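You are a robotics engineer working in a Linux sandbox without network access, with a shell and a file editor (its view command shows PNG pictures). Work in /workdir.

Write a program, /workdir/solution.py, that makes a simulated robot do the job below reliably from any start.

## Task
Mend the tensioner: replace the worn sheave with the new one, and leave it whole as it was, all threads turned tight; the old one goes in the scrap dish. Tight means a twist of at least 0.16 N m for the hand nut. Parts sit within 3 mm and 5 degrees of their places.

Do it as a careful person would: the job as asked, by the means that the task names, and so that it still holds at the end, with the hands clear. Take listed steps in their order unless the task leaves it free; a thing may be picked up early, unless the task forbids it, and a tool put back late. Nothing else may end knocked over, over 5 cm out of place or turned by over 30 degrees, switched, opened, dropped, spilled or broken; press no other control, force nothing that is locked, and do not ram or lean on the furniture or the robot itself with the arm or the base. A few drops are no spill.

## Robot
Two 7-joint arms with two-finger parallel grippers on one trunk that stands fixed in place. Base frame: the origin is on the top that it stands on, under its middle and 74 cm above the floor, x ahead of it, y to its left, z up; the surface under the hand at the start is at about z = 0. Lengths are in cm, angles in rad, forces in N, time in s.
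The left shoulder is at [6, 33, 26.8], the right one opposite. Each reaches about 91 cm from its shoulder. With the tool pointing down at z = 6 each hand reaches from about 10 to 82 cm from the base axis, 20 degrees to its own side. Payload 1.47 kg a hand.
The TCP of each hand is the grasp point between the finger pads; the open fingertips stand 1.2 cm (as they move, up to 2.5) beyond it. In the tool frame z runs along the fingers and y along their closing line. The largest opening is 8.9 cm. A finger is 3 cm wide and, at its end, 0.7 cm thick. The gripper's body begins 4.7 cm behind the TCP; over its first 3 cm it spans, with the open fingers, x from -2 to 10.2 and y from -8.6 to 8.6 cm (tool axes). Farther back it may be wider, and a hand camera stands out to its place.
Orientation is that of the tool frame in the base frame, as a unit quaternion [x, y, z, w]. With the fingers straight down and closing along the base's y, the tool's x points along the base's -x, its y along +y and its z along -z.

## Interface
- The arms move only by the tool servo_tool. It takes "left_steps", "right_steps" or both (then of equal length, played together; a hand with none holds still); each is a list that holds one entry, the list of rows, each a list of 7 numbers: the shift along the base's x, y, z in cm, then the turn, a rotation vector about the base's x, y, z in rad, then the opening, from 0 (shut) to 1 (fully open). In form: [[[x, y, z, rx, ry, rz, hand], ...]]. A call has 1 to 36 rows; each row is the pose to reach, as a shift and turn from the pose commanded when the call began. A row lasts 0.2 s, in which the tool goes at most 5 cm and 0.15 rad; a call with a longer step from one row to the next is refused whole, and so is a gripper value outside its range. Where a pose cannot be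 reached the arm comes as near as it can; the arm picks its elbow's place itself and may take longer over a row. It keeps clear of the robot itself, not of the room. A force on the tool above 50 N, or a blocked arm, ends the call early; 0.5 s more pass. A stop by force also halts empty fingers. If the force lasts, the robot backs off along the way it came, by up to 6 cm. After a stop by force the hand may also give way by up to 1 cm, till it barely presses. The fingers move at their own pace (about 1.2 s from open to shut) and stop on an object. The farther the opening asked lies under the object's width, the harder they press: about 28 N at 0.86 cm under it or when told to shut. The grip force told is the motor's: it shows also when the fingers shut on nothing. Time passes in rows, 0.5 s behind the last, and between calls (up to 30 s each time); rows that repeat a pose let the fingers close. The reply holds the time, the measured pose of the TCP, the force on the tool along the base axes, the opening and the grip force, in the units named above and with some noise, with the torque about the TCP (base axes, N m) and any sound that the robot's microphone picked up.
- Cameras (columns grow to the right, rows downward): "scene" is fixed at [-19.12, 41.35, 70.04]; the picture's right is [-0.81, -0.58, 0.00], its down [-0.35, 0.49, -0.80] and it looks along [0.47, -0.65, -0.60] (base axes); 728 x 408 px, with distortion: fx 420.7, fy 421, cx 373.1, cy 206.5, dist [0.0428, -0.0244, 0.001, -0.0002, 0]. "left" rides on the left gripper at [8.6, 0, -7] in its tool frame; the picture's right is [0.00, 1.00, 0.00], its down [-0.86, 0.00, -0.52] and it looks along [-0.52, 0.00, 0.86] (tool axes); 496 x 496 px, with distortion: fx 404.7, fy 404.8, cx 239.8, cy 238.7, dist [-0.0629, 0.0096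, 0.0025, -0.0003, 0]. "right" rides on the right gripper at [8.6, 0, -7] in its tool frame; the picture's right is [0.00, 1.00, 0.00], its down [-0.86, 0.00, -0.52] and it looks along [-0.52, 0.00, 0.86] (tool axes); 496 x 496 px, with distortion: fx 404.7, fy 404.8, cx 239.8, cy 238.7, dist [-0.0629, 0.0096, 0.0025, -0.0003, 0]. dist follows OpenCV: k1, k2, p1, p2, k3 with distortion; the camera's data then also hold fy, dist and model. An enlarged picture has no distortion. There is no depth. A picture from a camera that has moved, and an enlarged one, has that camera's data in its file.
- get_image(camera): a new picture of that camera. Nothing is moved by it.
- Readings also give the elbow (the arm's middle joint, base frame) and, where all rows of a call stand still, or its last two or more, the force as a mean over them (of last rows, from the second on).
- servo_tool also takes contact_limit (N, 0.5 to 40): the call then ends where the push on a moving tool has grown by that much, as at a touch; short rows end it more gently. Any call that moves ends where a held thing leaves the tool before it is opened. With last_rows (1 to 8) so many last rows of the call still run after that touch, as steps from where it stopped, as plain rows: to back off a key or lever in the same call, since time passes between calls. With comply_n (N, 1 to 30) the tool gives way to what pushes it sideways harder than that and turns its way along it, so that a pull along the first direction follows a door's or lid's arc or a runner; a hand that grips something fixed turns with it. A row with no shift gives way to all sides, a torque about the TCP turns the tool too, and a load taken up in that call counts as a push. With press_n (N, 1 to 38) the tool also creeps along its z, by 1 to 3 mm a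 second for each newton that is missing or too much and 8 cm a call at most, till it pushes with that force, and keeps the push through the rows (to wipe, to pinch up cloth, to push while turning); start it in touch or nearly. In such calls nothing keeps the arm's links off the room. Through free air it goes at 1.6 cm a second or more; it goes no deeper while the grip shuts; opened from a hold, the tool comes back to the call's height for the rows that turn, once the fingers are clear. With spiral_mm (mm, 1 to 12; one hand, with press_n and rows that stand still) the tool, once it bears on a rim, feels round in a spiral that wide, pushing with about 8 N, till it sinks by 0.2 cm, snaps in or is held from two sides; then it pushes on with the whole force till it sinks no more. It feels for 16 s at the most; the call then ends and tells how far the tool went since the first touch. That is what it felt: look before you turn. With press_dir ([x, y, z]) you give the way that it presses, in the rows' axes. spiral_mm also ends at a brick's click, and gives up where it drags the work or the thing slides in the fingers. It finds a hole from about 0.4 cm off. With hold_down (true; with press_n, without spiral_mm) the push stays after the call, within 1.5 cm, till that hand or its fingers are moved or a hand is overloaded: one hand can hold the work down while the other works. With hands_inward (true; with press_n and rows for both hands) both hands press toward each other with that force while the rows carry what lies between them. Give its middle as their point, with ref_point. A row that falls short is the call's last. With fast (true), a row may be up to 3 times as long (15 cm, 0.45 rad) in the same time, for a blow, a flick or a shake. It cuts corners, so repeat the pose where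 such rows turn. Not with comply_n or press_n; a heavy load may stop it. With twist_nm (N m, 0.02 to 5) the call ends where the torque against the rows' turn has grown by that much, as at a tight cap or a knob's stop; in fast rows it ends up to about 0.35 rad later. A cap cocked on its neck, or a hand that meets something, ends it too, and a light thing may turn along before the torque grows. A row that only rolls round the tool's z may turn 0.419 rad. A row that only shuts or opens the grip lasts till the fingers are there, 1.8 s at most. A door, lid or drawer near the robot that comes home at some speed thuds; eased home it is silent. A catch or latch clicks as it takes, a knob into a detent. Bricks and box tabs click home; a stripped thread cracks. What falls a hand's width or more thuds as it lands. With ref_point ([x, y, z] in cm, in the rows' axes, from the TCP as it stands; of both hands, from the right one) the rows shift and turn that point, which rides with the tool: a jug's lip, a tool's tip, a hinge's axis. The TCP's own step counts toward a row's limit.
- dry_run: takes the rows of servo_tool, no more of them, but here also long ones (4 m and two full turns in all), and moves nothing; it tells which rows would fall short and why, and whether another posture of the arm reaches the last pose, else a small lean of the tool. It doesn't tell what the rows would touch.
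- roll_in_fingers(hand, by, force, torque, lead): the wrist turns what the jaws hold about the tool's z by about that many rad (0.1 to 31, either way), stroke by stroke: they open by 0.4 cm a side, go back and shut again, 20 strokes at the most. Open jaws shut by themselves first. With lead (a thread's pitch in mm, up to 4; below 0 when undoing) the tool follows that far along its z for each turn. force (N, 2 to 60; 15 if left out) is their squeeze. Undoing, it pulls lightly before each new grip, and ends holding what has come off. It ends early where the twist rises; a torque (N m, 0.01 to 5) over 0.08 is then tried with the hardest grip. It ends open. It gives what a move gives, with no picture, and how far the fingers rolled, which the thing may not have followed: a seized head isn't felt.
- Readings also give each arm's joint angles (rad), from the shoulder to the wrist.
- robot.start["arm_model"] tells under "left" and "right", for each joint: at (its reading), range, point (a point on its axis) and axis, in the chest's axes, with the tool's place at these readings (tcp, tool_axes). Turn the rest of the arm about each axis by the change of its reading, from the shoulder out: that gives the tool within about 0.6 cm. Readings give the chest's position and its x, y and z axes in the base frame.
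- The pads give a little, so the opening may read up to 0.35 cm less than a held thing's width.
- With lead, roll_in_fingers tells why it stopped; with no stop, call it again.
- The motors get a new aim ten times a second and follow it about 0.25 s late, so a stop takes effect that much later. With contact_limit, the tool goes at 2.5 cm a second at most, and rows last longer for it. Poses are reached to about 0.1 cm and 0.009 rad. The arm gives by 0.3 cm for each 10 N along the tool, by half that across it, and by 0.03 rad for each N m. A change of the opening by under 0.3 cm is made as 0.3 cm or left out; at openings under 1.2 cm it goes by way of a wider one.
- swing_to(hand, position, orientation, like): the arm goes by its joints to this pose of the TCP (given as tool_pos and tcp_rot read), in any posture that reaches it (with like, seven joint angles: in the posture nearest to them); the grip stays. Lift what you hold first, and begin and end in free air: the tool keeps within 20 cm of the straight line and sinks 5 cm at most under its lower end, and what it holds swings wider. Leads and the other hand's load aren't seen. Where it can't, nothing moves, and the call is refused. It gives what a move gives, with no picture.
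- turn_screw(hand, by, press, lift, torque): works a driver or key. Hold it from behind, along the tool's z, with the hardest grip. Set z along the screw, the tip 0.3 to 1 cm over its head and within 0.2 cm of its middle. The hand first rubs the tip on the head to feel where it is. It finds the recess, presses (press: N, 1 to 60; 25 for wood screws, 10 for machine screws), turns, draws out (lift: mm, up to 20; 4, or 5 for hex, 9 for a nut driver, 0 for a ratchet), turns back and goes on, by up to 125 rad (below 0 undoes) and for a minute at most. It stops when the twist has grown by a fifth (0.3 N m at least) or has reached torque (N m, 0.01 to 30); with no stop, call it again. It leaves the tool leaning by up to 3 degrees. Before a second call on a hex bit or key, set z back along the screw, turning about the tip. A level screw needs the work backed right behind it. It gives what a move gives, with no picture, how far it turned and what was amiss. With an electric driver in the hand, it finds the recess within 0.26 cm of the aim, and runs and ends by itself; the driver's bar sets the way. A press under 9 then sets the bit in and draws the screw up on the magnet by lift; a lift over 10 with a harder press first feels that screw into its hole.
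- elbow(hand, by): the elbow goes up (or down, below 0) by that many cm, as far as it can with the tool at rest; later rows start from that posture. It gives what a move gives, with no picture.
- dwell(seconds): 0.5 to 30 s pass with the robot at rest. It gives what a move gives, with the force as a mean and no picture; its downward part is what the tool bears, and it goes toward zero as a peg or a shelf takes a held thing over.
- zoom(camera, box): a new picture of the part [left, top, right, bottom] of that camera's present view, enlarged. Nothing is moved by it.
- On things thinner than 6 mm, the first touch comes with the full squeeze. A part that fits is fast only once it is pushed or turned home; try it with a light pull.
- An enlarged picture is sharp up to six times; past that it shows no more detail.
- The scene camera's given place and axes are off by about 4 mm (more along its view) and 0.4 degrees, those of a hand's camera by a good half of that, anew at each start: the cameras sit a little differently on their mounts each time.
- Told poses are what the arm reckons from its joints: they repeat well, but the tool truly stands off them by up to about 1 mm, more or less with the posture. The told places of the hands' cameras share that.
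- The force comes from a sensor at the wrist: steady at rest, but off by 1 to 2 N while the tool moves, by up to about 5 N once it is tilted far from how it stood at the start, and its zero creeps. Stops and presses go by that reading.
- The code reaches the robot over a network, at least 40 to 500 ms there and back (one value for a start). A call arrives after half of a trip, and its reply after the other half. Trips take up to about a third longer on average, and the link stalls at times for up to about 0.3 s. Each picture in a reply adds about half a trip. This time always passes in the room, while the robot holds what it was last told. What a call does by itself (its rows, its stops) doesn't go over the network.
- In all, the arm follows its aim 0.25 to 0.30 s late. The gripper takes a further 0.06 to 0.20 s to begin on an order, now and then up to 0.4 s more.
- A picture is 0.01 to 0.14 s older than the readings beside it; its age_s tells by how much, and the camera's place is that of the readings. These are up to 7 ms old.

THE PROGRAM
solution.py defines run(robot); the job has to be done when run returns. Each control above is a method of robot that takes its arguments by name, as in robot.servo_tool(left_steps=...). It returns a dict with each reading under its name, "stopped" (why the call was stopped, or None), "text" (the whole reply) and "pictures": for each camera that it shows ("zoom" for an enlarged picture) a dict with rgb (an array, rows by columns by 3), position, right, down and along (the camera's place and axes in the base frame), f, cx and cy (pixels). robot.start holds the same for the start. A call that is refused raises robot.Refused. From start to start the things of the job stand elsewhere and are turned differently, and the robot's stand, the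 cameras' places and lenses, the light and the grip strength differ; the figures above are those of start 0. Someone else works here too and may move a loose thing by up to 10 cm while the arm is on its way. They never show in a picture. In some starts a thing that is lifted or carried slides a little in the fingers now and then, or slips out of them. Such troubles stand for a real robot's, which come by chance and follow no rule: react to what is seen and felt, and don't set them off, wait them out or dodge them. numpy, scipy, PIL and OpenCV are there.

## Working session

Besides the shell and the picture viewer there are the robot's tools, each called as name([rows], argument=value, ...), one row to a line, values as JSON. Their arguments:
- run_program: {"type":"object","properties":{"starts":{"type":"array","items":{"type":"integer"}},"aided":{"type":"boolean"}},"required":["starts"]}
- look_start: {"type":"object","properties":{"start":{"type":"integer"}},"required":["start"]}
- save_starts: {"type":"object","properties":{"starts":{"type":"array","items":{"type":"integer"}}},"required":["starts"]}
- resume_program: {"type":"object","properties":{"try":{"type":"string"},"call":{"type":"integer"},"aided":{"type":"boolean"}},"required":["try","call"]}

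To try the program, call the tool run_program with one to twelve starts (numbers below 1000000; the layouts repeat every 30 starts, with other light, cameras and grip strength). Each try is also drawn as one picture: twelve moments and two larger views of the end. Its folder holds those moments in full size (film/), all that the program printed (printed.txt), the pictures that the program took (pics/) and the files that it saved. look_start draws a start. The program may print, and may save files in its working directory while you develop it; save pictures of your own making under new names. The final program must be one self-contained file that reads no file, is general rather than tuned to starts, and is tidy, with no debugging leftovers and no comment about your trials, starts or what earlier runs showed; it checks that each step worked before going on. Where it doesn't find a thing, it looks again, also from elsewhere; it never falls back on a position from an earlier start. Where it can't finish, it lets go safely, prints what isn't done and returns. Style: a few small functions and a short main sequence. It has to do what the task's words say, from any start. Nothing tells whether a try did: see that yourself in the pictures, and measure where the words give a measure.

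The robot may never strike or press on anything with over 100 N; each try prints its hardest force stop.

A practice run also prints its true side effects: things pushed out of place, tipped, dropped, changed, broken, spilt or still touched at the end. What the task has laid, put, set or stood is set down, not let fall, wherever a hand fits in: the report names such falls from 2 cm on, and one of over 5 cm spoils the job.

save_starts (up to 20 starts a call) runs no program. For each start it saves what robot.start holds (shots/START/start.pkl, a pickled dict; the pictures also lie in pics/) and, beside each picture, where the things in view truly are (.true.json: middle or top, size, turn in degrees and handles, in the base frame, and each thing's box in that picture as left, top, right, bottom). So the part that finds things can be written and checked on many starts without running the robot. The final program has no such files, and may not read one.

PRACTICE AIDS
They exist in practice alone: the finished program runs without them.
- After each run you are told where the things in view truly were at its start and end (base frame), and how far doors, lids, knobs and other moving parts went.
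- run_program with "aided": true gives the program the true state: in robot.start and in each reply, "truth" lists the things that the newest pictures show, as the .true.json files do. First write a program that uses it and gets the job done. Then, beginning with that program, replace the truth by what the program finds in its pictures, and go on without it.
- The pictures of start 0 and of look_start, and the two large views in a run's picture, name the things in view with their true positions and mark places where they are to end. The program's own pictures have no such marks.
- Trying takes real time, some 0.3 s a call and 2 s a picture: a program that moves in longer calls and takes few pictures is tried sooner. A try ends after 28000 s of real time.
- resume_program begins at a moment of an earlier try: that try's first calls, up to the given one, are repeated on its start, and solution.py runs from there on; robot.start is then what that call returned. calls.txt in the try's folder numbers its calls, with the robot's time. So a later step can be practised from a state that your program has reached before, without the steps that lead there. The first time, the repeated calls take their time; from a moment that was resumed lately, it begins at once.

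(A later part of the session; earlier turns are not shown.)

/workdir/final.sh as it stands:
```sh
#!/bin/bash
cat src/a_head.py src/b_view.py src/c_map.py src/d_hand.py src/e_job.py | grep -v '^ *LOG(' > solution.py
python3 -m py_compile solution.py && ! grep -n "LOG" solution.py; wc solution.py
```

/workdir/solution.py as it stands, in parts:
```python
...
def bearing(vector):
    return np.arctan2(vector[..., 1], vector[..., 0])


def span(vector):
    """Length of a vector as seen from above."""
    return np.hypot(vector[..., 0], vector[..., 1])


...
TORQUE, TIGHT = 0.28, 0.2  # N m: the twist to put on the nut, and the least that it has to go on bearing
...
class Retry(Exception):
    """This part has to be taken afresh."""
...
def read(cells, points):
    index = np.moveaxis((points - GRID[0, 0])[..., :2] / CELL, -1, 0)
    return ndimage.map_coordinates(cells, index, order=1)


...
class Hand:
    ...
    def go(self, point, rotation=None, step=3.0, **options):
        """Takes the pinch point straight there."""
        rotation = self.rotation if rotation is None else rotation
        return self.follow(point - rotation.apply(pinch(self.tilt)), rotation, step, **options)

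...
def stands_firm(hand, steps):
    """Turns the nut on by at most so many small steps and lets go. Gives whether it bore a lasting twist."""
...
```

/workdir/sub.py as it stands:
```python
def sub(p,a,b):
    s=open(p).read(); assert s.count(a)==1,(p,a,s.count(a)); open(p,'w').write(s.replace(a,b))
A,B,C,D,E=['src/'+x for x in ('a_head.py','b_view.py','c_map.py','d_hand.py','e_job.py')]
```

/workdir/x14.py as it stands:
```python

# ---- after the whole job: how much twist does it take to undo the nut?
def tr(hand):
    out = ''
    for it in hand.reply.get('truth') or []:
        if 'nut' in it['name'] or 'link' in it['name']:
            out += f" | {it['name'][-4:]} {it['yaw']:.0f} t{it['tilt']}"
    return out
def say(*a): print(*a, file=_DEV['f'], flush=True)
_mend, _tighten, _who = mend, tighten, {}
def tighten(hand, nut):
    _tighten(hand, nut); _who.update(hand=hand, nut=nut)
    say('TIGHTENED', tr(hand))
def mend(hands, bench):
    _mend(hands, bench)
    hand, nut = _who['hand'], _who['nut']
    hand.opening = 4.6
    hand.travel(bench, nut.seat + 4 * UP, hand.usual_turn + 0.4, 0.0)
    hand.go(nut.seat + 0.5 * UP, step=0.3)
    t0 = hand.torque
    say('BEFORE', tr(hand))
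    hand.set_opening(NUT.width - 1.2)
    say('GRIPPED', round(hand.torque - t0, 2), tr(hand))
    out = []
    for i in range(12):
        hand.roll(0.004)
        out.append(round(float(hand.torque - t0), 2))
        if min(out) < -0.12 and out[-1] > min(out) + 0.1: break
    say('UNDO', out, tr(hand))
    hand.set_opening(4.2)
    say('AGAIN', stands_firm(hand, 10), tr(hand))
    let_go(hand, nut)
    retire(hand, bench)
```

```bash
cd /workdir && cp -r src src_v5 && cat src/b_view.py src/c_map.py
```

```text
# ---------------------------------------------------------------- seeing

class View:
    """A picture without distortion, its colours scaled so that the table is (1, 1, 1)."""

    def __init__(self, picture, table, mount_error):
        self.axes = np.array([picture[key] for key in ("right", "down", "along")])
        self.eye = np.array(picture["position"]) + mount_error @ self.axes
        self.focal, self.middle = picture["f"], np.array([picture["cx"], picture["cy"]])
        self.rgb = (picture["rgb"] / table).astype(np.float32)
        self.log = np.log(cv2.GaussianBlur(self.rgb, (0, 0), 0.8) + 0.15)
        self.shown = self.rgb.max(2) > 0.3  # the pixels that no finger hides
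        self.match, self.excess = 0.0, np.zeros(3)

    def project(self, points):
        local = (points - self.eye) @ self.axes.T
        return local[..., :2] / np.maximum(local[..., 2:], 1e-3) * self.focal + self.middle

    def sample(self, image, points):
        """The image's values where these points show; NaN outside the picture."""
        pixels = self.project(points).astype(np.float32)
        return cv2.remap(image, pixels, None, cv2.INTER_LINEAR, borderValue=(np.nan,) * 3)

    def trace(self, outline, pose):
        """Points and normals of an outline's silhouette; pose is x, y, z and yaw."""
        turn = Rotation.from_rotvec(pose[3] * UP)
        eye = turn.inv().apply(self.eye - pose[:3])
        faces_eye = ((eye[:2] - outline[:, :2]) * outline[:, 2:4]).sum(1) > 0
        z = np.where(faces_eye, outline[:, 4], outline[:, 5])
        return pose[:3] + turn.apply(np.c_[outline[:, :2], z]), turn.apply(np.c_[outline[:, 2:4], 0 * z])

    def contrast(self, outline, points, normals, gap):
        """How much the part's colour falls across each of these points (rows: the outline's)."""
        normals = gap * normals[:, None]
        fall = self.sample(self.log, points - normals) - self.sample(self.log, points + normals)
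        return np.nan_to_num((fall * outline[:, None, 6:]).sum(2))

    def search(self, outline, pose, reach):
        """The pose, shifted by up to reach in x and y, at which the outline stands out most."""
        steps = np.arange(-reach, reach + 0.01, 0.15)
        shifts = np.stack(np.meshgrid(steps, steps, [0.0]), -1).reshape(-1, 3)
        points, normals = self.trace(outline, pose)
        score = np.tanh(self.contrast(outline, points[:, None] + shifts, normals, 0.15) / 0.3).mean(0)
        return pose + np.r_[shifts[score.argmax()], 0]

    def fit(self, outline, pose, free):
        """Changes the pose's first free numbers till the outline lies on edges. Gives the share that does."""
        pose = np.array(pose, float)

        def misses(values):
            pose[:free] = values
            return ((self.project(self.trace(outline, pose)[0]) - found) * across).sum(1) * seen / scale

        for reach in (0.3, 0.15, 0.08):
            points, normals = self.trace(outline, pose)
            steps = np.linspace(-reach, reach, 31)
            line = points[:, None] + steps[:, None] * normals[:, None]
            fall = self.contrast(outline, line, normals, 0.04)
            weight = np.maximum(fall - 0.8 * fall.max(1, keepdims=True), 0) + 1e-9
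            found = self.project(points + normals * (weight @ steps / weight.sum(1))[:, None])
            seen = fall.max(1) > 0.07
            along = self.project(points + 0.01 * np.cross(UP, normals)) - self.project(points)
            across = along[:, ::-1] * [1, -1] / (np.linalg.norm(along, axis=1, keepdims=True) + 1e-9)
            scale = self.focal / np.linalg.norm(pose[:3] - self.eye)
            left = misses(least_squares(misses, pose[:free].copy(), loss="cauchy", f_scale=reach / 4).x)
        return pose, np.mean(seen & (np.abs(left) < 0.05))

    def measure(self, kind, place, yaw, reach):
        """The pose of such a part near this place and at its height, or None if it isn't there.

        Notes how well it matched, and as the excess how far off, along the line of sight, its size puts it.
        """
        start = self.search(kind.outline, np.r_[place, wrap(yaw) * (kind is LINK)], reach)
        pose, self.match = self.fit(kind.outline, start, 4 if kind is LINK else 3)
        LOG("measure", kind.name, pose, round(self.match, 2), "off", pose[:3] - place, view=self, item=(kind.outline, pose.copy()))
        sight = pose[:3] - self.eye
        self.excess = sight * (pose[2] - place[2]) / sight[2]
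        pose[:3] -= self.excess
        return pose if self.match > 0.5 and abs(self.excess[2]) < 1.5 else None

    def round_about(self, image, place, radius):
        """The image's values on a level circle round this place."""
        return self.sample(image, place + radius * CIRCLE[None])[0]

    def hull(self, pixels):
        """The mask of what these pixels enclose."""
        corners = cv2.convexHull(np.int32(16 * pixels.reshape(-1, 2).clip(-9999, 9999)))
        return cv2.fillConvexPoly(np.zeros(self.shown.shape, np.uint8), corners, 1, shift=4) > 0


CELL = 0.5
GRID = np.stack(np.meshgrid(np.arange(-15, 110, CELL), np.arange(-90, 90, CELL), [0.0], indexing="ij"), -1)[:, :, 0]
PLACES = GRID[::3, ::3].reshape(-1, 3)
TRUNK = [(np.zeros(3), 6.5, 13.0), (np.array([2.0, 0, 0]), 2.5, 99.0)]  # middle, radius and top of its foot and pole


def tinted(colour):
    def test(view):
        low, high = np.transpose(colour)
        hsv = cv2.cvtColor(view.rgb, cv2.COLOR_RGB2HSV)
        hsv[..., 0] = (hsv[..., 0] - low[0]) % 360 + low[0]
        return ((hsv >= low) & (hsv <= high)).all(2)
    return test


def largest(mask):
    labels, _ = ndimage.label(mask)
    return labels == 1 + np.bincount(labels.ravel(), minlength=2)[1:].argmax()


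def bare(view):
    """The pixels that show the bare table: its widest smooth, grey stretch."""
    log = np.log(cv2.GaussianBlur(view.rgb, (0, 0), 1.5) + 0.02)
    grey = log.mean(2)
    plain = (np.ptp(log, axis=2) < 0.16) & (grey > -0.7) & (grey < 0.3) & (np.hypot(*np.gradient(grey)) < 0.02)
    return largest(ndimage.binary_opening(plain, iterations=4))


def share(views, test, z):
    """For each cell of the grid at this height, the share of the pictures in which it passes the test."""
    passed, shown = 0.0, 0.5
    for view in views:
        masks = np.dstack([test(view) & view.shown, view.shown]).astype(np.float32)
        cells = np.nan_to_num(view.sample(masks, GRID + z * UP))
        passed, shown = passed + cells[..., 0], shown + cells[..., 1]
    return passed / shown


def ring(cells, inner, outer):
    """The mean of a map over a ring round each cell."""
    n = int(outer / CELL)
    radius = np.hypot(*np.mgrid[-n:n + 1, -n:n + 1]) * CELL
    kernel = ((radius >= inner) & (radius <= outer)).astype(np.float32)
    return cv2.filter2D(cells.astype(np.float32), -1, kernel / kernel.sum(), borderType=cv2.BORDER_CONSTANT)


def peak(score, least):
    return GRID.reshape(-1, 3)[score.argmax()].copy() if score.max() > least else None


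def read(cells, points):
    index = np.moveaxis((points - GRID[0, 0])[..., :2] / CELL, -1, 0)
    return ndimage.map_coordinates(cells, index, order=1)


def find_dish(views):
    return peak(ring(share(views, tinted(RED), 1.5), 0, 7.5), 0.45)


def lie_of_cap(view, place):
    """The cap's place near this one, and the way of its closed end that best explains its outline and its hole."""
    patch = ndimage.binary_fill_holes(largest(tinted(SHADED_LEMON)(view) & view.hull(view.project(place + 3 * CIRCLE))))
    if patch.sum() < 3000:
        return place, UP
    seen = patch * np.minimum(view.rgb[..., 1] / np.percentile(view.rgb[patch, 1], 25), 1)
    centre = np.argwhere(patch).mean(0)[::-1]
    sight = np.r_[(centre - view.middle) / view.focal, 1] @ view.axes
    middle = view.eye + sight * (place[2] + 0.8 - view.eye[2]) / sight[2]

    def misfit(way):
        rim = Rotation.align_vectors(way, UP)[0].apply(CIRCLE)
        rims = view.project(middle + [radius * rim + z * way for radius, z in CAP_PROFILE])
        body = np.argwhere(view.hull(rims))
        rims = centre + (rims - body.mean(0)[::-1]) * np.sqrt(patch.sum() / len(body))
        hole = view.hull(rims[-1]) & ((middle - view.eye) @ way > 0.8)
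        return ((view.hull(rims) - 0.4 * hole - seen) ** 2).sum()

    return at_height(middle, place[2]), min([UP, -UP, *CIRCLE[::2]], key=misfit)


def collar_up(view, place):
    """Whether a nut lies upside down: its dark bore then opens higher than in the flat top of an upright one."""
    low, high = (np.nanmean(view.round_about(view.log, place + z * UP, 0.35)) for z in (1.4, 1.8))
    LOG("collar", high - low)
    return high < low


class Bench:
    """Where the things stand and where the table is free."""

    def __init__(self, views):
        table = share(views, bare, 0.0)
        lit = ring(share(views, tinted(LEMON), 15.5), 0, 0.6) * ring(share(views, tinted(ORANGE), 11.2), 2.5, 4.2)
        self.axle, self.dish = peak(lit, 0.2), find_dish(views)
        self.spare = peak(ring(share(views, tinted(ORANGE), 0.9), 1.7, 4.2) * ring(table, 5.5, 7.5), 0.3)
        sought = {"tensioner": self.axle, "scrap dish": self.dish, "new sheave": self.spare}
        self.missing = [name for name, place in sought.items() if place is None]
        if self.missing:
            return
        link = share(views, tinted(NAVY), 12.6) * (span(GRID - self.axle) < 8)
        self.post = bearing(((GRID - self.axle) * link[..., None]).sum((0, 1)))
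        free = largest(ndimage.binary_closing(table > 0.25, iterations=2) | (span(GRID - self.spare) < 6))
        self.room = ndimage.distance_transform_edt(free) * CELL
        plate = self.axle + 2 * heading(self.post)
        known = (span(GRID - plate) < 12) | (span(GRID - self.dish) < 11.5) | (span(GRID) < 11)
        tall = ndimage.binary_opening(~(free | known), iterations=2, border_value=1)
        self.to_tall = ndimage.distance_transform_edt(~tall) * CELL
        self.loose = set()  # the parts that lie on the table
        self.shunned = []  # places where a part couldn't be laid
        self.hubs = []  # where the sheaves were seen on the axle
        self.top = 16.1  # of what is on the axle
        self.sound_red = 1.45  # how bright a sound sheave is in red, beside the table

    def room_at(self, places):
        """How far the table is free round these places."""
        return np.min([read(self.room, places), span(places - self.dish) - 9]
                      + [span(places - place) - 4 for place in self.shunned]
                      + [span(places - part.place) - part.kind.radius for part in self.loose], 0)

    def clearance(self, points, widths, margin, other_arm, targets):
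        """How far level discs of these widths are from the things, but for the thing that each row's target is in.

        Whatever wasn't seen to be bare table or a known thing counts as tall, and away from the
        tensioner as wider by the margin, since it may get shifted.
        """
        way = heading(self.post)
        things = [(self.axle + 2 * way, 9.0, 2.2), (self.axle, 4.5, self.top), (self.axle, 1.0, STUD_TOP),
                  (self.axle + POST_GAP * way, 0.5, POST_TOP), (self.dish, 9.0, 3.0), *TRUNK]
        things += [(part.place, part.kind.radius, part.place[2] + part.kind.height) for part in self.loose]
        gaps = [(span(points - middle) - radius + 99 * (span(targets - middle) < min(radius, 6))[:, None], top)
                for middle, radius, top in things]
        gaps += [(read(self.to_tall, points) - np.clip(span(points - self.axle) - 12, 0, margin), 28.0),
                 (np.min([span(points - middle) for middle in other_arm], 0) - 12.5, 99.0)]
        beside, above = np.array([(gap - widths, points[..., 2] - top) for gap, top in gaps]).swapaxes(0, 1)
        return np.where(np.minimum(beside, above) > 0, np.hypot(beside, above), np.maximum(beside, above)).min(0)

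    def patches(self, views, part):
        """Maps of the part's colour, each with its height and a weight: on the stack, then on the table."""
        tint, middle = tinted(part.kind.colour), part.kind.height / 2
        if part.kind is not SHEAVE:
            for z in np.arange(self.top, min(self.top, STUD_FOOT) - 1.3, -0.9):
                yield share(views, tint, z + middle), z, 0.6 * (span(GRID - self.axle) < 5.5)
        column = np.vstack([at_height(self.axle, z) + 4.8 * CIRCLE for z in (2.2, self.top + 1)])
        for view in views:
            view.shown &= ~view.hull(view.project(column))
        known = [(self.dish, 9), (self.axle, 10)] + [(other.place, other.kind.radius + 1) for other in self.loose]
        ground = np.max([share(views, bare, 0.0)] + [span(GRID - place) < radius for place, radius in known], 0)
        yield share(views, tint, middle + 0.3), 0.0, ring(ground, part.kind.radius + 1, part.kind.radius + 2.5)

    def find(self, views, part):
        """Notes where a lost part shows: a patch of its colour and size that is no other part, nor a dark hub."""
        radius, best = part.kind.radius, 0.17
        others = [span(GRID - other.place) > (other.kind.radius + 0.5 if other.kind.colour == part.kind.colour else 2.2)
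                  for other in self.loose if other is not part and not other.lost]
        for cells, z, weight in self.patches(views, part):
            cells = cells * np.all(others, 0)
            score = (ring(cells, 0, radius) - ring(cells, radius + 0.8, radius + 1.8)) * weight
            LOG("find", part.kind.name, z, peak(score, 0), score.max())
            if score.max() > best:
                place, best = peak(score, 0), score.max()
                offsets = (GRID - place) @ [1, 1j, 0]
                part.yaw = np.angle((cells * (np.abs(offsets) < radius + 1) * offsets ** 2).sum()) / 2
                part.place, part.lost, part.strayed = at_height(place, z), False, True
```

View /workdir/runs/046_start11/film.png

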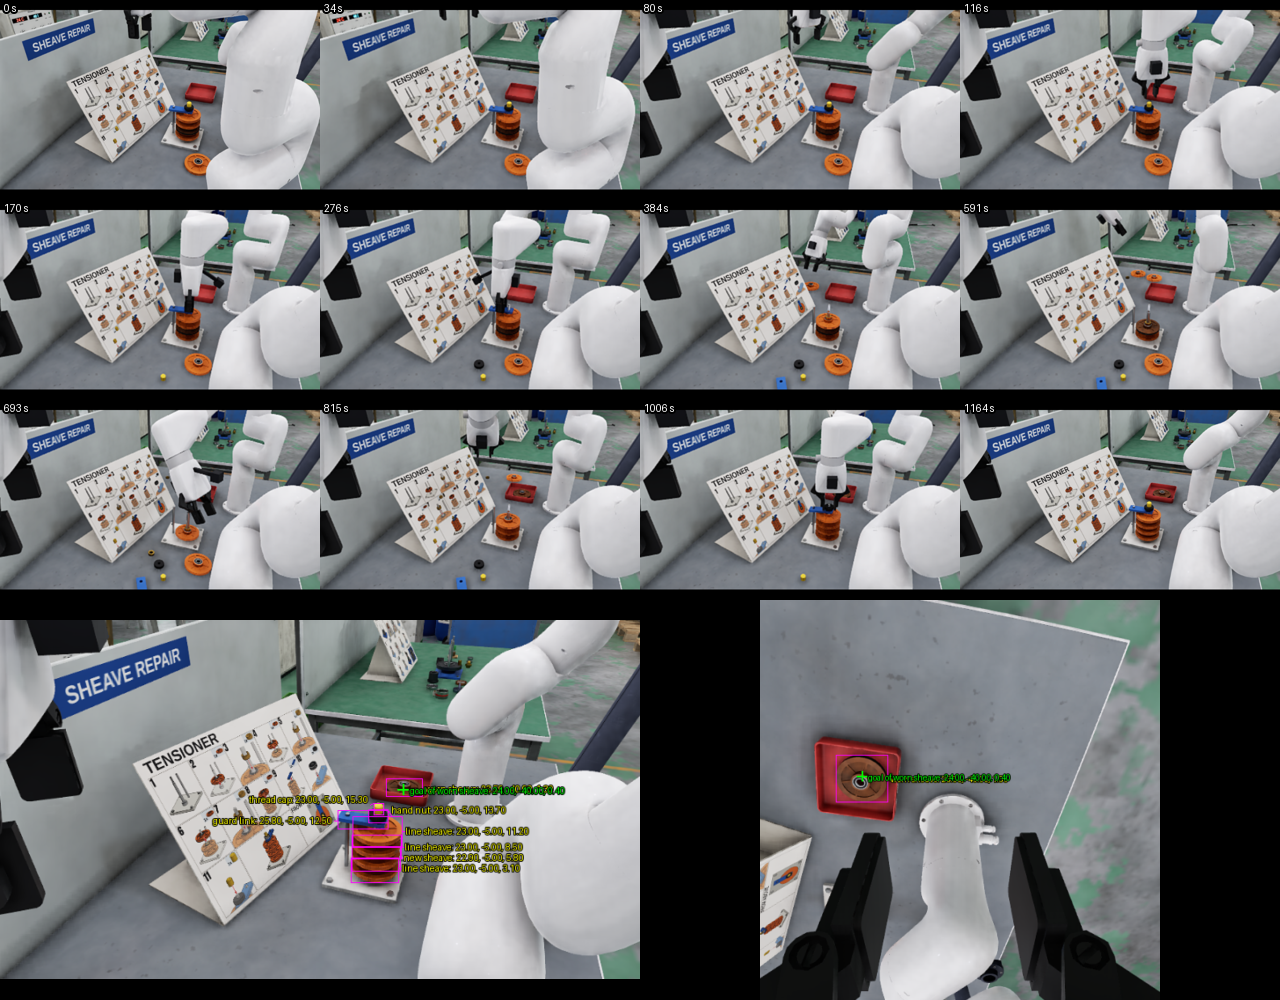

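```bash
cd /workdir && ./final.sh && awk 'length>120{print FILENAME": "FNR}' solution.py; python3 - <<'EOF'
import ast,re,collections
src=open('solution.py').read(); t=ast.parse(src)
names=collections.Counter(re.findall(r'[A-Za-z_]\w*',src))
for n in ast.walk(t):
    if isinstance(n,(ast.FunctionDef,ast.ClassDef)) and names[n.name]<2: print('unused def',n.name)
    if isinstance(n,ast.Name) and isinstance(n.ctx,ast.Store) and names[n.id]<2: print('unused',n.id)
    if isinstance(n,ast.Attribute) and isinstance(n.ctx,ast.Store) and names[n.attr]<2: print('unused attr',n.attr)
for f in ast.walk(t):
    if isinstance(f,ast.FunctionDef):
        st={n.id for n in ast.walk(f) if isinstance(n,ast.Name) and isinstance(n.ctx,ast.Store)}|{a.arg for a in f.args.args}
        ld={n.id for n in ast.walk(f) if isinstance(n,ast.Name) and isinstance(n.ctx,ast.Load)}
        if st-ld-{'_','self'}: print(f.name,st-ld)
EOF
grep -n "open(\|truth\|pickle\|import " solution.py; sed -n '/^def spin/,/^def press_home/p' solution.py; cp solution.py tmp/final_v5.py
```

```text
 1244  7556 59765 solution.py
unused def run
5:from contextlib import suppress
6:from dataclasses import dataclass, field
8:import cv2
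9:import numpy as np
10:from scipy import ndimage
11:from scipy.optimize import least_squares
12:from scipy.spatial.transform import Rotation, Slerp
def spin(hand, turns, **options):
    """Turns the nut in long strokes of the wrist; turns above 0 undo it. Ends with the fingers open."""
    left, end = abs(turns) * 2 * np.pi, np.copysign(STROKE, turns)
    while True:
        hand.set_opening(NUT.width - 1.2)
        stroke = min(abs(end - hand.turn()), left)
        stopped = hand.roll(np.copysign(stroke, turns), PITCH, **options)
        hand.set_opening(NUT.width + 0.8)
        left -= stroke
        if stopped or left < 1:
            return hand.roll(hand.usual_turn - hand.turn())
        hand.roll(-end - hand.turn())


def unscrew(hand, nut):
    spin(hand, THREAD / PITCH + 0.5)
    for _ in range(5):
        hand.go(nut.seat + (THREAD + NUT.grip - 0.15) * UP, attitude(hand.azimuth, 0.0), 0.2)
        if hand.work_off_nut():
            return
    raise Stuck("the nut doesn't come off")


def stands_firm(hand, steps):
    """Turns the nut on by at most so many small steps and lets go. Gives whether it bore a lasting twist."""
    unloaded = hand.torque
    hand.set_opening(NUT.width - 1.2)
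    for _ in range(steps):
        hand.roll(-0.025)
        if hand.torque - unloaded > TORQUE:
            break
    hand.rows([np.zeros(6)] * 4)
    twist = hand.torque - unloaded
    hand.set_opening(NUT.width + 0.8)
    return twist > TIGHT


def tighten(hand, nut):
    """Runs the nut down, twists it tight (the wrist springs back from a stop by twist), and tries it once more."""
    hand.load = None
    for _ in range(4):
        spin(hand, (nut.seat[2] - hand.foot[2]) / PITCH - 1, twist_nm=0.12)
        hand.go(nut.seat + (NUT.grip + 0.2) * UP, attitude(hand.azimuth, 0.0), 0.2)
        tight = stands_firm(hand, 24) and stands_firm(hand, 4)
        if tight:
            break
    let_go(hand, nut)
    pose = hand.look().measure(NUT, nut.seat, 0.0, 1.0)
    if not tight or pose is None or span(pose[:3] - nut.seat) > 0.3:
        raise Retry("the nut isn't down and tight")


def press_home(hand, cap):
```

```bash
cd /workdir && cat > ed9.py <<'EOF'
from sub import *
sub(E, '''def stands_firm(hand, steps):
    """Turns the nut on by at most so many small steps and lets go. Gives whether it bore a lasting twist."""''',
'''def twist_on(hand, steps):
    """Turns the nut on by at most so many small steps and lets go. Gives the twist that it went on bearing."""''')
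sub(E, '''    return twist > TIGHT
''', '''    return twist
''')
sub(E, '''    """Runs the nut down, twists it tight (the wrist springs back from a stop by twist), and tries it once more."""''',
'''    """Runs the nut down, twists it tight by small steps, since a stop by twist springs back, and tries it again."""''')
sub(E, '''        tight = stands_firm(hand, 24) and stands_firm(hand, 4)
        if tight:
            break
''', '''        twist = min(twist_on(hand, 24), twist_on(hand, 4))
        if twist > TIGHT:
            break
''')
sub(E, '''    if not tight or pose is None or span(pose[:3] - nut.seat) > 0.3:
        raise Retry("the nut isn't down and tight")
''', '''    if twist <= TIGHT or pose is None or span(pose[:3] - nut.seat) > 0.3:
        raise Retry("the nut isn't down and tight")
    print(f"The nut bears a twist of {twist:.2f} N m.")
''')
EOF
PYTHONPATH=. python3 ed9.py && sed -i 's/stands_firm/twist_on/' x14.py && ./final.sh && awk 'length>120{print FILENAME": "FNR}' solution.py; cp solution.py tmp/final_v5.py; rm -r src_v5; cp -r src src_v5
```

```text
 1245  7566 59822 solution.py
```

run_program(starts=[151,153,154,155,157,160,163,166,169,171,172,174])

```text
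start 151: the program ran to its end; ended at 1504 s after 706 calls; force stops 1, the hardest at 50 N; side effects: none; picture: runs/047_start151/film.png
truly, at the start (base frame, cm): line sheave middle [28.0, -15.0, 3.1], turned -90.0 degrees; new sheave middle [24.3, 25.9, 0.9], turned 75.0 degrees; line sheave middle [28.0, -15.0, 8.5], turned -90.0 degrees; line sheave middle [28.0, -15.0, 11.2], turned -90.0 degrees; guard link middle [30.8, -15.0, 12.4], turned -90.0 degrees; hand nut middle [28.0, -15.0, 13.7], turned -90.0 degrees; thread cap middle [28.0, -15.0, 15.3], turned -90.0 degrees; worn sheave middle [28.0, -15.0, 5.8], turned -90.0 degrees; scrap dish inside top [29.0, -50.0, 0.4], turned -90.0 degrees; scrap dish middle [29.0, -50.0, 1.5], turned -90.0 degrees
truly, at the end (base frame, cm): line sheave middle [28.0, -15.0, 3.1], turned -90.0 degrees; new sheave middle [28.0, -15.0, 5.8], turned -34.0 degrees; line sheave middle [28.0, -15.0, 8.5], turned -86.0 degrees; line sheave middle [28.0, -15.0, 11.2], turned -83.0 degrees; guard link middle [30.8, -15.0, 12.4], turned -91.0 degrees; hand nut middle [28.0, -15.0, 13.7], turned 50.0 degrees; thread cap middle [28.0, -15.0, 15.3], turned -86.0 degrees; worn sheave middle [29.5, -49.7, 1.3], turned 161.0 degrees; scrap dish inside top [29.0, -50.0, 0.4], turned -90.0 degrees
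Trying again: the link slipped out of the fingers.
Trying again: the sheave slipped out of the fingers.
Trying again: the fingers missed the sheave.
Trying again: the link slipped out of the fingers.
The nut bears a twist of 0.23 N m.
The tensioner is mended and the worn sheave is in the scrap dish.

start 153: the program ran to its end; ended at 836 s after 449 calls; force stops 0; side effects: none; picture: runs/047_start153/film.png
truly, at the start (base frame, cm): line sheave middle [37.5, -19.1, 3.1], turned -45.0 degrees; new sheave middle [10.1, 6.2, 0.9], turned 148.0 degrees; line sheave middle [37.5, -19.1, 8.5], turned -45.0 degrees; line sheave middle [37.5, -19.1, 11.2], turned -45.0 degrees; guard link middle [39.5, -17.1, 12.4], turned -45.0 degrees; hand nut middle [37.5, -19.1, 13.7], turned -45.0 degrees; thread cap middle [37.5, -19.1, 15.3], turned -45.0 degrees; worn sheave middle [37.5, -19.1, 5.8], turned -45.0 degrees; scrap dish inside top [62.9, -43.1, 0.4], turned -45.0 degrees; leaflet middle [50.2, 0.0, 13.3], turned -39.0 degrees
truly, at the end (base frame, cm): line sheave middle [37.5, -19.1, 3.1], turned -45.0 degrees; new sheave middle [37.5, -19.1, 5.8], turned 117.0 degrees; line sheave middle [37.5, -19.1, 8.5], turned -51.0 degrees; line sheave middle [37.4, -19.1, 11.2], turned -27.0 degrees; guard link middle [39.5, -17.1, 12.4], turned -46.0 degrees; hand nut middle [37.5, -19.1, 13.7], turned 93.0 degrees; thread cap middle [37.5, -19.1, 15.3], turned -50.0 degrees; worn sheave middle [63.0, -43.4, 1.3], turned -75.0 degrees; scrap dish inside top [62.9, -43.1, 0.4], turned -45.0 degrees
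The nut bears a twist of 0.46 N m.
The tensioner is mended and the worn sheave is in the scrap dish.

start 154: the program ran to its end; ended at 1411 s after 740 calls; force stops 0; side effects: none; picture: runs/047_start154/film.png
truly, at the start (base frame, cm): line sheave middle [28.0, -20.0, 3.1], turned -90.0 degrees; new sheave middle [36.4, 2.2, 0.9], turned 7.0 degrees; line sheave middle [28.0, -20.0, 8.5], turned -90.0 degrees; line sheave middle [28.0, -20.0, 11.2], turned -90.0 degrees; guard link middle [30.8, -20.0, 12.4], turned -90.0 degrees; hand nut middle [28.0, -20.0, 13.7], turned -90.0 degrees; thread cap middle [28.0, -20.0, 15.3], turned -90.0 degrees; worn sheave middle [28.0, -20.0, 5.8], turned -90.0 degrees; scrap dish inside top [29.0, -55.0, 0.4], turned -90.0 degrees; leaflet middle [55.6, -15.5, 13.3], turned -91.0 degrees; scrap dish middle [29.0, -55.0, 1.5], turned -90.0 degrees
truly, at the end (base frame, cm): line sheave middle [28.0, -20.0, 3.1], turned -90.0 degrees; new sheave middle [28.0, -20.0, 5.8], turned -66.0 degrees; line sheave middle [28.0, -20.0, 8.5], turned -94.0 degrees; line sheave middle [28.0, -20.0, 11.2], turned -103.0 degrees; guard link middle [30.8, -20.0, 12.5], turned -91.0 degrees; hand nut middle [28.0, -20.0, 13.7], turned -149.0 degrees; thread cap middle [28.0, -20.0, 15.3], turned -94.0 degrees; worn sheave middle [29.0, -55.5, 1.3], turned 172.0 degrees; scrap dish inside top [29.0, -55.0, 0.4], turned -90.0 degrees
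Trying again: the nut slipped out of the fingers.
Trying again: the sheave slipped out of the fingers.
Trying again: the sheave slipped out of the fingers.
Trying again: the sheave isn't where it was.
Trying again: the sheave slipped out of the fingers.
Trying again: the link slipped out of the fingers.
The nut bears a twist of 0.40 N m.
The tensioner is mended and the worn sheave is in the scrap dish.

start 155: the program ran to its end; ended at 876 s after 424 calls; force stops 0; side effects: none; picture: runs/047_start155/film.png
truly, at the start (base frame, cm): line sheave middle [55.0, 2.0, 3.1], turned -180.0 degrees; new sheave middle [62.3, 14.5, 0.9], turned -16.0 degrees; line sheave middle [55.0, 2.0, 8.5], turned -180.0 degrees; line sheave middle [55.0, 2.0, 11.2], turned -180.0 degrees; guard link middle [55.0, -0.8, 12.4], turned -180.0 degrees; hand nut middle [55.0, 2.0, 13.7], turned -180.0 degrees; thread cap middle [55.0, 2.0, 15.3], turned -180.0 degrees; worn sheave middle [55.0, 2.0, 5.8], turned -180.0 degrees; scrap dish inside top [20.0, 1.0, 0.4], turned -180.0 degrees; leaflet middle [61.2, -21.1, 13.3], turned -168.0 degrees; scrap dish middle [20.0, 1.0, 1.5], turned -180.0 degrees
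truly, at the end (base frame, cm): line sheave middle [55.0, 2.0, 3.1], turned 180.0 degrees; new sheave middle [55.0, 2.0, 5.8], turned -18.0 degrees; line sheave middle [55.0, 2.0, 8.5], turned -166.0 degrees; line sheave middle [55.0, 2.0, 11.2], turned -179.0 degrees; guard link middle [55.1, -0.8, 12.5], turned 180.0 degrees; hand nut middle [55.0, 2.0, 13.7], turned -46.0 degrees; thread cap middle [55.0, 2.0, 15.3], turned -178.0 degrees; worn sheave middle [19.9, 0.8, 1.3], turned 87.0 degrees; scrap dish inside top [20.0, 1.0, 0.4], turned -180.0 degrees
The nut bears a twist of 0.40 N m.
The tensioner is mended and the worn sheave is in the scrap dish.

start 157: the program ran to its end; ended at 1061 s after 506 calls; force stops 0; side effects: none; picture: runs/047_start157/film.png
truly, at the start (base frame, cm): line sheave middle [28.0, -20.0, 3.1], turned -90.0 degrees; new sheave middle [28.6, 2.2, 0.9], turned 172.0 degrees; line sheave middle [28.0, -20.0, 8.5], turned -90.0 degrees; line sheave middle [28.0, -20.0, 11.2], turned -90.0 degrees; guard link middle [30.8, -20.0, 12.4], turned -90.0 degrees; hand nut middle [28.0, -20.0, 13.7], turned -90.0 degrees; thread cap middle [28.0, -20.0, 15.3], turned -90.0 degrees; worn sheave middle [28.0, -20.0, 5.8], turned -90.0 degrees; scrap dish inside top [29.0, -55.0, 0.4], turned -90.0 degrees; leaflet middle [51.9, -31.2, 13.3], turned -96.0 degrees; scrap dish middle [29.0, -55.0, 1.5], turned -90.0 degrees
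truly, at the end (base frame, cm): line sheave middle [28.0, -20.0, 3.1], turned -90.0 degrees; new sheave middle [28.0, -20.0, 5.8], turned 108.0 degrees; line sheave middle [28.0, -20.0, 8.5], turned -92.0 degrees; line sheave middle [28.0, -20.0, 11.2], turned -93.0 degrees; guard link middle [30.8, -20.0, 12.4], turned -90.0 degrees; hand nut middle [28.0, -20.0, 13.7], turned 39.0 degrees; thread cap middle [28.0, -20.0, 15.3], turned -93.0 degrees; worn sheave middle [29.0, -55.1, 1.3], turned 34.0 degrees; scrap dish inside top [29.0, -55.0, 0.4], turned -90.0 degrees
The nut bears a twist of 0.44 N m.
The tensioner is mended and the worn sheave is in the scrap dish.

start 160: the program ran to its end; ended at 1158 s after 542 calls; force stops 0; side effects: none; picture: runs/047_start160/film.png
truly, at the start (base frame, cm): line sheave middle [28.0, -20.0, 3.1], turned -90.0 degrees; new sheave middle [16.5, 6.1, 0.9], turned 72.0 degrees; line sheave middle [28.0, -20.0, 8.5], turned -90.0 degrees; line sheave middle [28.0, -20.0, 11.2], turned -90.0 degrees; guard link middle [30.8, -20.0, 12.4], turned -90.0 degrees; hand nut middle [28.0, -20.0, 13.7], turned -90.0 degrees; thread cap middle [28.0, -20.0, 15.3], turned -90.0 degrees; worn sheave middle [28.0, -20.0, 5.8], turned -90.0 degrees; scrap dish inside top [29.0, -55.0, 0.4], turned -90.0 degrees; leaflet middle [53.8, -15.6, 13.3], turned -96.0 degrees; scrap dish middle [29.0, -55.0, 1.5], turned -90.0 degrees
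truly, at the end (base frame, cm): line sheave middle [28.0, -20.0, 3.1], turned -90.0 degrees; new sheave middle [28.0, -20.0, 5.8], turned -136.0 degrees; line sheave middle [28.0, -20.0, 8.5], turned -93.0 degrees; line sheave middle [28.0, -20.0, 11.2], turned -63.0 degrees; guard link middle [30.8, -20.0, 12.5], turned -91.0 degrees; hand nut middle [28.0, -20.0, 13.7], turned 26.0 degrees; thread cap middle [28.0, -20.0, 15.3], turned -94.0 degrees; worn sheave middle [28.2, -55.6, 1.3], turned 176.0 degrees; scrap dish inside top [29.0, -55.0, 0.4], turned -90.0 degrees
Trying again: the sheave isn't where it was.
The nut bears a twist of 0.33 N m.
The tensioner is mended and the worn sheave is in the scrap dish.

start 163: the program ran to its end; ended at 1338 s after 917 calls; force stops 0; side effects: none; picture: runs/047_start163/film.png
truly, at the start (base frame, cm): line sheave middle [28.0, -10.0, 3.1], turned -90.0 degrees; new sheave middle [36.0, 19.6, 0.9], turned 6.0 degrees; line sheave middle [28.0, -10.0, 8.5], turned -90.0 degrees; line sheave middle [28.0, -10.0, 11.2], turned -90.0 degrees; guard link middle [30.8, -10.0, 12.4], turned -90.0 degrees; hand nut middle [28.0, -10.0, 13.7], turned -90.0 degrees; thread cap middle [28.0, -10.0, 15.3], turned -90.0 degrees; worn sheave middle [28.0, -10.0, 5.8], turned -90.0 degrees; scrap dish inside top [29.0, -45.0, 0.4], turned -90.0 degrees; leaflet middle [56.1, -13.4, 13.3], turned -109.0 degrees; scrap dish middle [29.0, -45.0, 1.5], turned -90.0 degrees
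truly, at the end (base frame, cm): line sheave middle [28.0, -10.0, 3.1], turned -90.0 degrees; new sheave middle [36.0, 19.6, 0.9], turned 6.0 degrees; line sheave middle [28.0, -10.0, 8.5], turned -90.0 degrees; line sheave middle [28.0, -10.0, 11.2], turned -90.0 degrees; guard link middle [36.7, 5.6, 0.4], turned -22.0 degrees; hand nut middle [48.0, 25.5, 0.7], turned 145.0 degrees; thread cap middle [34.2, 6.2, 0.8], turned -70.0 degrees; worn sheave middle [28.0, -10.0, 5.8], turned -90.0 degrees; scrap dish inside top [29.0, -45.0, 0.4], turned -90.0 degrees
Trying again: the link slipped out of the fingers.
Trying again: the link slipped out of the fingers.
Trying again: the fingers missed the link.
Trying again: the fingers missed the link.
Trying again: the fingers missed the link.
Trying again: the fingers missed the link.
Trying again: the fingers missed the link.
Trying again: the fingers missed the link.
Trying again: the fingers missed the link.
Trying again: the fingers missed the link.
Trying again: the fingers missed the link.
Trying again: the fingers missed the link.
Trying again: the fingers missed the link.
Trying again: the fingers missed the link.
Not done, the tensioner isn't mended: the link can't be brought to its place.
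Still to go on the axle: cap, link, nut, sheave.

start 166: the program ran to its end; ended at 985 s after 495 calls; force stops 0; side effects: none; picture: runs/047_start166/film.png
truly, at the start (base frame, cm): line sheave middle [28.0, -10.0, 3.1], turned -90.0 degrees; new sheave middle [32.0, 26.7, 0.9], turned -153.0 degrees; line sheave middle [28.0, -10.0, 8.5], turned -90.0 degrees; line sheave middle [28.0, -10.0, 11.2], turned -90.0 degrees; guard link middle [30.8, -10.0, 12.4], turned -90.0 degrees; hand nut middle [28.0, -10.0, 13.7], turned -90.0 degrees; thread cap middle [28.0, -10.0, 15.3], turned -90.0 degrees; worn sheave middle [28.0, -10.0, 5.8], turned -90.0 degrees; scrap dish inside top [29.0, -45.0, 0.4], turned -90.0 degrees; leaflet middle [52.5, -22.4, 13.3], turned -85.0 degrees; scrap dish middle [29.0, -45.0, 1.5], turned -90.0 degrees
truly, at the end (base frame, cm): line sheave middle [28.0, -10.0, 3.1], turned -90.0 degrees; new sheave middle [28.0, -10.0, 5.8], turned 74.0 degrees; line sheave middle [28.0, -10.0, 8.5], turned -85.0 degrees; line sheave middle [28.0, -10.0, 11.2], turned -97.0 degrees; guard link middle [30.8, -9.9, 12.4], turned -90.0 degrees; hand nut middle [28.0, -10.0, 13.7], turned 54.0 degrees; thread cap middle [28.0, -10.0, 15.3], turned -84.0 degrees; worn sheave middle [29.0, -45.1, 1.3], turned 42.0 degrees; scrap dish inside top [29.0, -45.0, 0.4], turned -90.0 degrees
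The nut bears a twist of 0.43 N m.
The tensioner is mended and the worn sheave is in the scrap dish.

start 169: the program ran to its end; ended at 766 s after 419 calls; force stops 0; side effects: none; picture: runs/047_start169/film.png
truly, at the start (base frame, cm): line sheave middle [55.0, 2.0, 3.1], turned -180.0 degrees; new sheave middle [70.6, 12.7, 0.9], turned -60.0 degrees; line sheave middle [55.0, 2.0, 8.5], turned -180.0 degrees; line sheave middle [55.0, 2.0, 11.2], turned -180.0 degrees; guard link middle [55.0, -0.8, 12.4], turned -180.0 degrees; hand nut middle [55.0, 2.0, 13.7], turned -180.0 degrees; thread cap middle [55.0, 2.0, 15.3], turned -180.0 degrees; worn sheave middle [55.0, 2.0, 5.8], turned -180.0 degrees; scrap dish inside top [20.0, 1.0, 0.4], turned -180.0 degrees; scrap dish middle [20.0, 1.0, 1.5], turned -180.0 degrees; leaflet middle [68.4, -20.5, 13.3], turned -171.0 degrees
truly, at the end (base frame, cm): line sheave middle [55.0, 2.0, 3.1], turned -180.0 degrees; new sheave middle [55.0, 2.1, 5.8], turned -63.0 degrees; line sheave middle [55.0, 2.0, 8.5], turned 179.0 degrees; line sheave middle [55.0, 2.0, 11.2], turned 179.0 degrees; guard link middle [55.1, -0.8, 12.4], turned 180.0 degrees; hand nut middle [55.0, 2.0, 13.7], turned -36.0 degrees; thread cap middle [55.0, 2.0, 15.3], turned 178.0 degrees; worn sheave middle [19.9, 0.9, 1.3], turned 90.0 degrees; scrap dish inside top [20.0, 1.0, 0.4], turned -180.0 degrees
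The nut bears a twist of 0.36 N m.
The tensioner is mended and the worn sheave is in the scrap dish.

start 171: the program ran to its end; ended at 1282 s after 579 calls; force stops 0; side effects: none; picture: runs/047_start171/film.png
truly, at the start (base frame, cm): line sheave middle [23.0, -5.0, 3.1], turned -90.0 degrees; new sheave middle [24.7, 11.6, 0.9], turned 114.0 degrees; line sheave middle [23.0, -5.0, 8.5], turned -90.0 degrees; line sheave middle [23.0, -5.0, 11.2], turned -90.0 degrees; guard link middle [25.8, -5.0, 12.4], turned -90.0 degrees; hand nut middle [23.0, -5.0, 13.7], turned -90.0 degrees; thread cap middle [23.0, -5.0, 15.3], turned -90.0 degrees; worn sheave middle [23.0, -5.0, 5.8], turned -90.0 degrees; scrap dish inside top [24.0, -40.0, 0.4], turned -90.0 degrees; leaflet middle [52.8, -13.0, 13.3], turned -94.0 degrees; scrap dish middle [24.0, -40.0, 1.5], turned -90.0 degrees
truly, at the end (base frame, cm): line sheave middle [23.0, -5.0, 3.1], turned -90.0 degrees; new sheave middle [23.0, -5.0, 5.8], turned 16.0 degrees; line sheave middle [23.0, -5.0, 8.5], turned -97.0 degrees; line sheave middle [23.0, -5.0, 11.2], turned -86.0 degrees; guard link middle [25.8, -5.0, 12.5], turned -91.0 degrees; hand nut middle [23.0, -5.0, 13.7], turned -4.0 degrees; thread cap middle [23.0, -5.0, 15.3], turned -92.0 degrees; worn sheave middle [24.0, -40.1, 1.3], turned -140.0 degrees; scrap dish inside top [24.0, -40.0, 0.4], turned -90.0 degrees
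Trying again: the spacer slipped out of the fingers.
The nut bears a twist of 0.36 N m.
The tensioner is mended and the worn sheave is in the scrap dish.

start 172: the program ran to its end; ended at 1300 s after 652 calls; force stops 0; side effects: none; picture: runs/047_start172/film.png
truly, at the start (base frame, cm): line sheave middle [55.0, 2.0, 3.1], turned 180.0 degrees; new sheave middle [72.0, 16.0, 0.9], turned 0.0 degrees; line sheave middle [55.0, 2.0, 8.5], turned -180.0 degrees; line sheave middle [55.0, 2.0, 11.2], turned -180.0 degrees; guard link middle [55.0, -0.8, 12.4], turned -180.0 degrees; hand nut middle [55.0, 2.0, 13.7], turned -180.0 degrees; thread cap middle [55.0, 2.0, 15.3], turned -180.0 degrees; worn sheave middle [55.0, 2.0, 5.8], turned -180.0 degrees; scrap dish inside top [20.0, 1.0, 0.4], turned -180.0 degrees; leaflet middle [59.6, -23.2, 13.3], turned 164.0 degrees; scrap dish middle [20.0, 1.0, 1.5], turned -180.0 degrees
truly, at the end (base frame, cm): line sheave middle [55.0, 2.0, 3.1], turned 180.0 degrees; new sheave middle [55.0, 2.0, 5.8], turned -15.0 degrees; line sheave middle [55.0, 2.0, 8.5], turned 173.0 degrees; line sheave middle [55.0, 2.0, 11.2], turned -177.0 degrees; guard link middle [54.9, -0.8, 12.4], turned 179.0 degrees; hand nut middle [55.0, 2.0, 13.7], turned -43.0 degrees; thread cap middle [55.0, 2.0, 15.3], turned -180.0 degrees; worn sheave middle [20.1, 1.0, 1.3], turned 71.0 degrees; scrap dish inside top [20.0, 1.0, 0.4], turned -180.0 degrees
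Trying again: the spacer slipped out of the fingers.
Trying again: the fingers missed the spacer.
Trying again: the sheave slipped out of the fingers.
Trying again: the sheave slipped out of the fingers.
The nut bears a twist of 0.41 N m.
Trying again: the cap isn't where it was.
The tensioner is mended and the worn sheave is in the scrap dish.

start 174: the program ran to its end; ended at 1012 s after 497 calls; force stops 0; side effects: none; picture: runs/047_start174/film.png
truly, at the start (base frame, cm): line sheave middle [23.0, -10.0, 3.1], turned -90.0 degrees; new sheave middle [33.8, 3.5, 0.9], turned -35.0 degrees; line sheave middle [23.0, -10.0, 8.5], turned -90.0 degrees; line sheave middle [23.0, -10.0, 11.2], turned -90.0 degrees; guard link middle [25.8, -10.0, 12.4], turned -90.0 degrees; hand nut middle [23.0, -10.0, 13.7], turned -90.0 degrees; thread cap middle [23.0, -10.0, 15.3], turned -90.0 degrees; worn sheave middle [23.0, -10.0, 5.8], turned -90.0 degrees; scrap dish inside top [24.0, -45.0, 0.4], turned -90.0 degrees; scrap dish middle [24.0, -45.0, 1.5], turned -90.0 degrees; leaflet middle [52.8, -13.7, 13.3], turned -90.0 degrees
truly, at the end (base frame, cm): line sheave middle [23.0, -10.0, 3.1], turned -90.0 degrees; new sheave middle [23.0, -10.0, 5.8], turned -36.0 degrees; line sheave middle [23.0, -10.0, 8.5], turned -92.0 degrees; line sheave middle [23.0, -10.0, 11.2], turned -92.0 degrees; guard link middle [25.8, -10.0, 12.4], turned -91.0 degrees; hand nut middle [23.0, -10.0, 13.7], turned 51.0 degrees; thread cap middle [23.0, -10.0, 15.3], turned -97.0 degrees; worn sheave middle [23.4, -45.0, 1.3], turned 172.0 degrees; scrap dish inside top [24.0, -45.0, 0.4], turned -90.0 degrees
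The nut bears a twist of 0.43 N m.
The tensioner is mended and the worn sheave is in the scrap dish.
```

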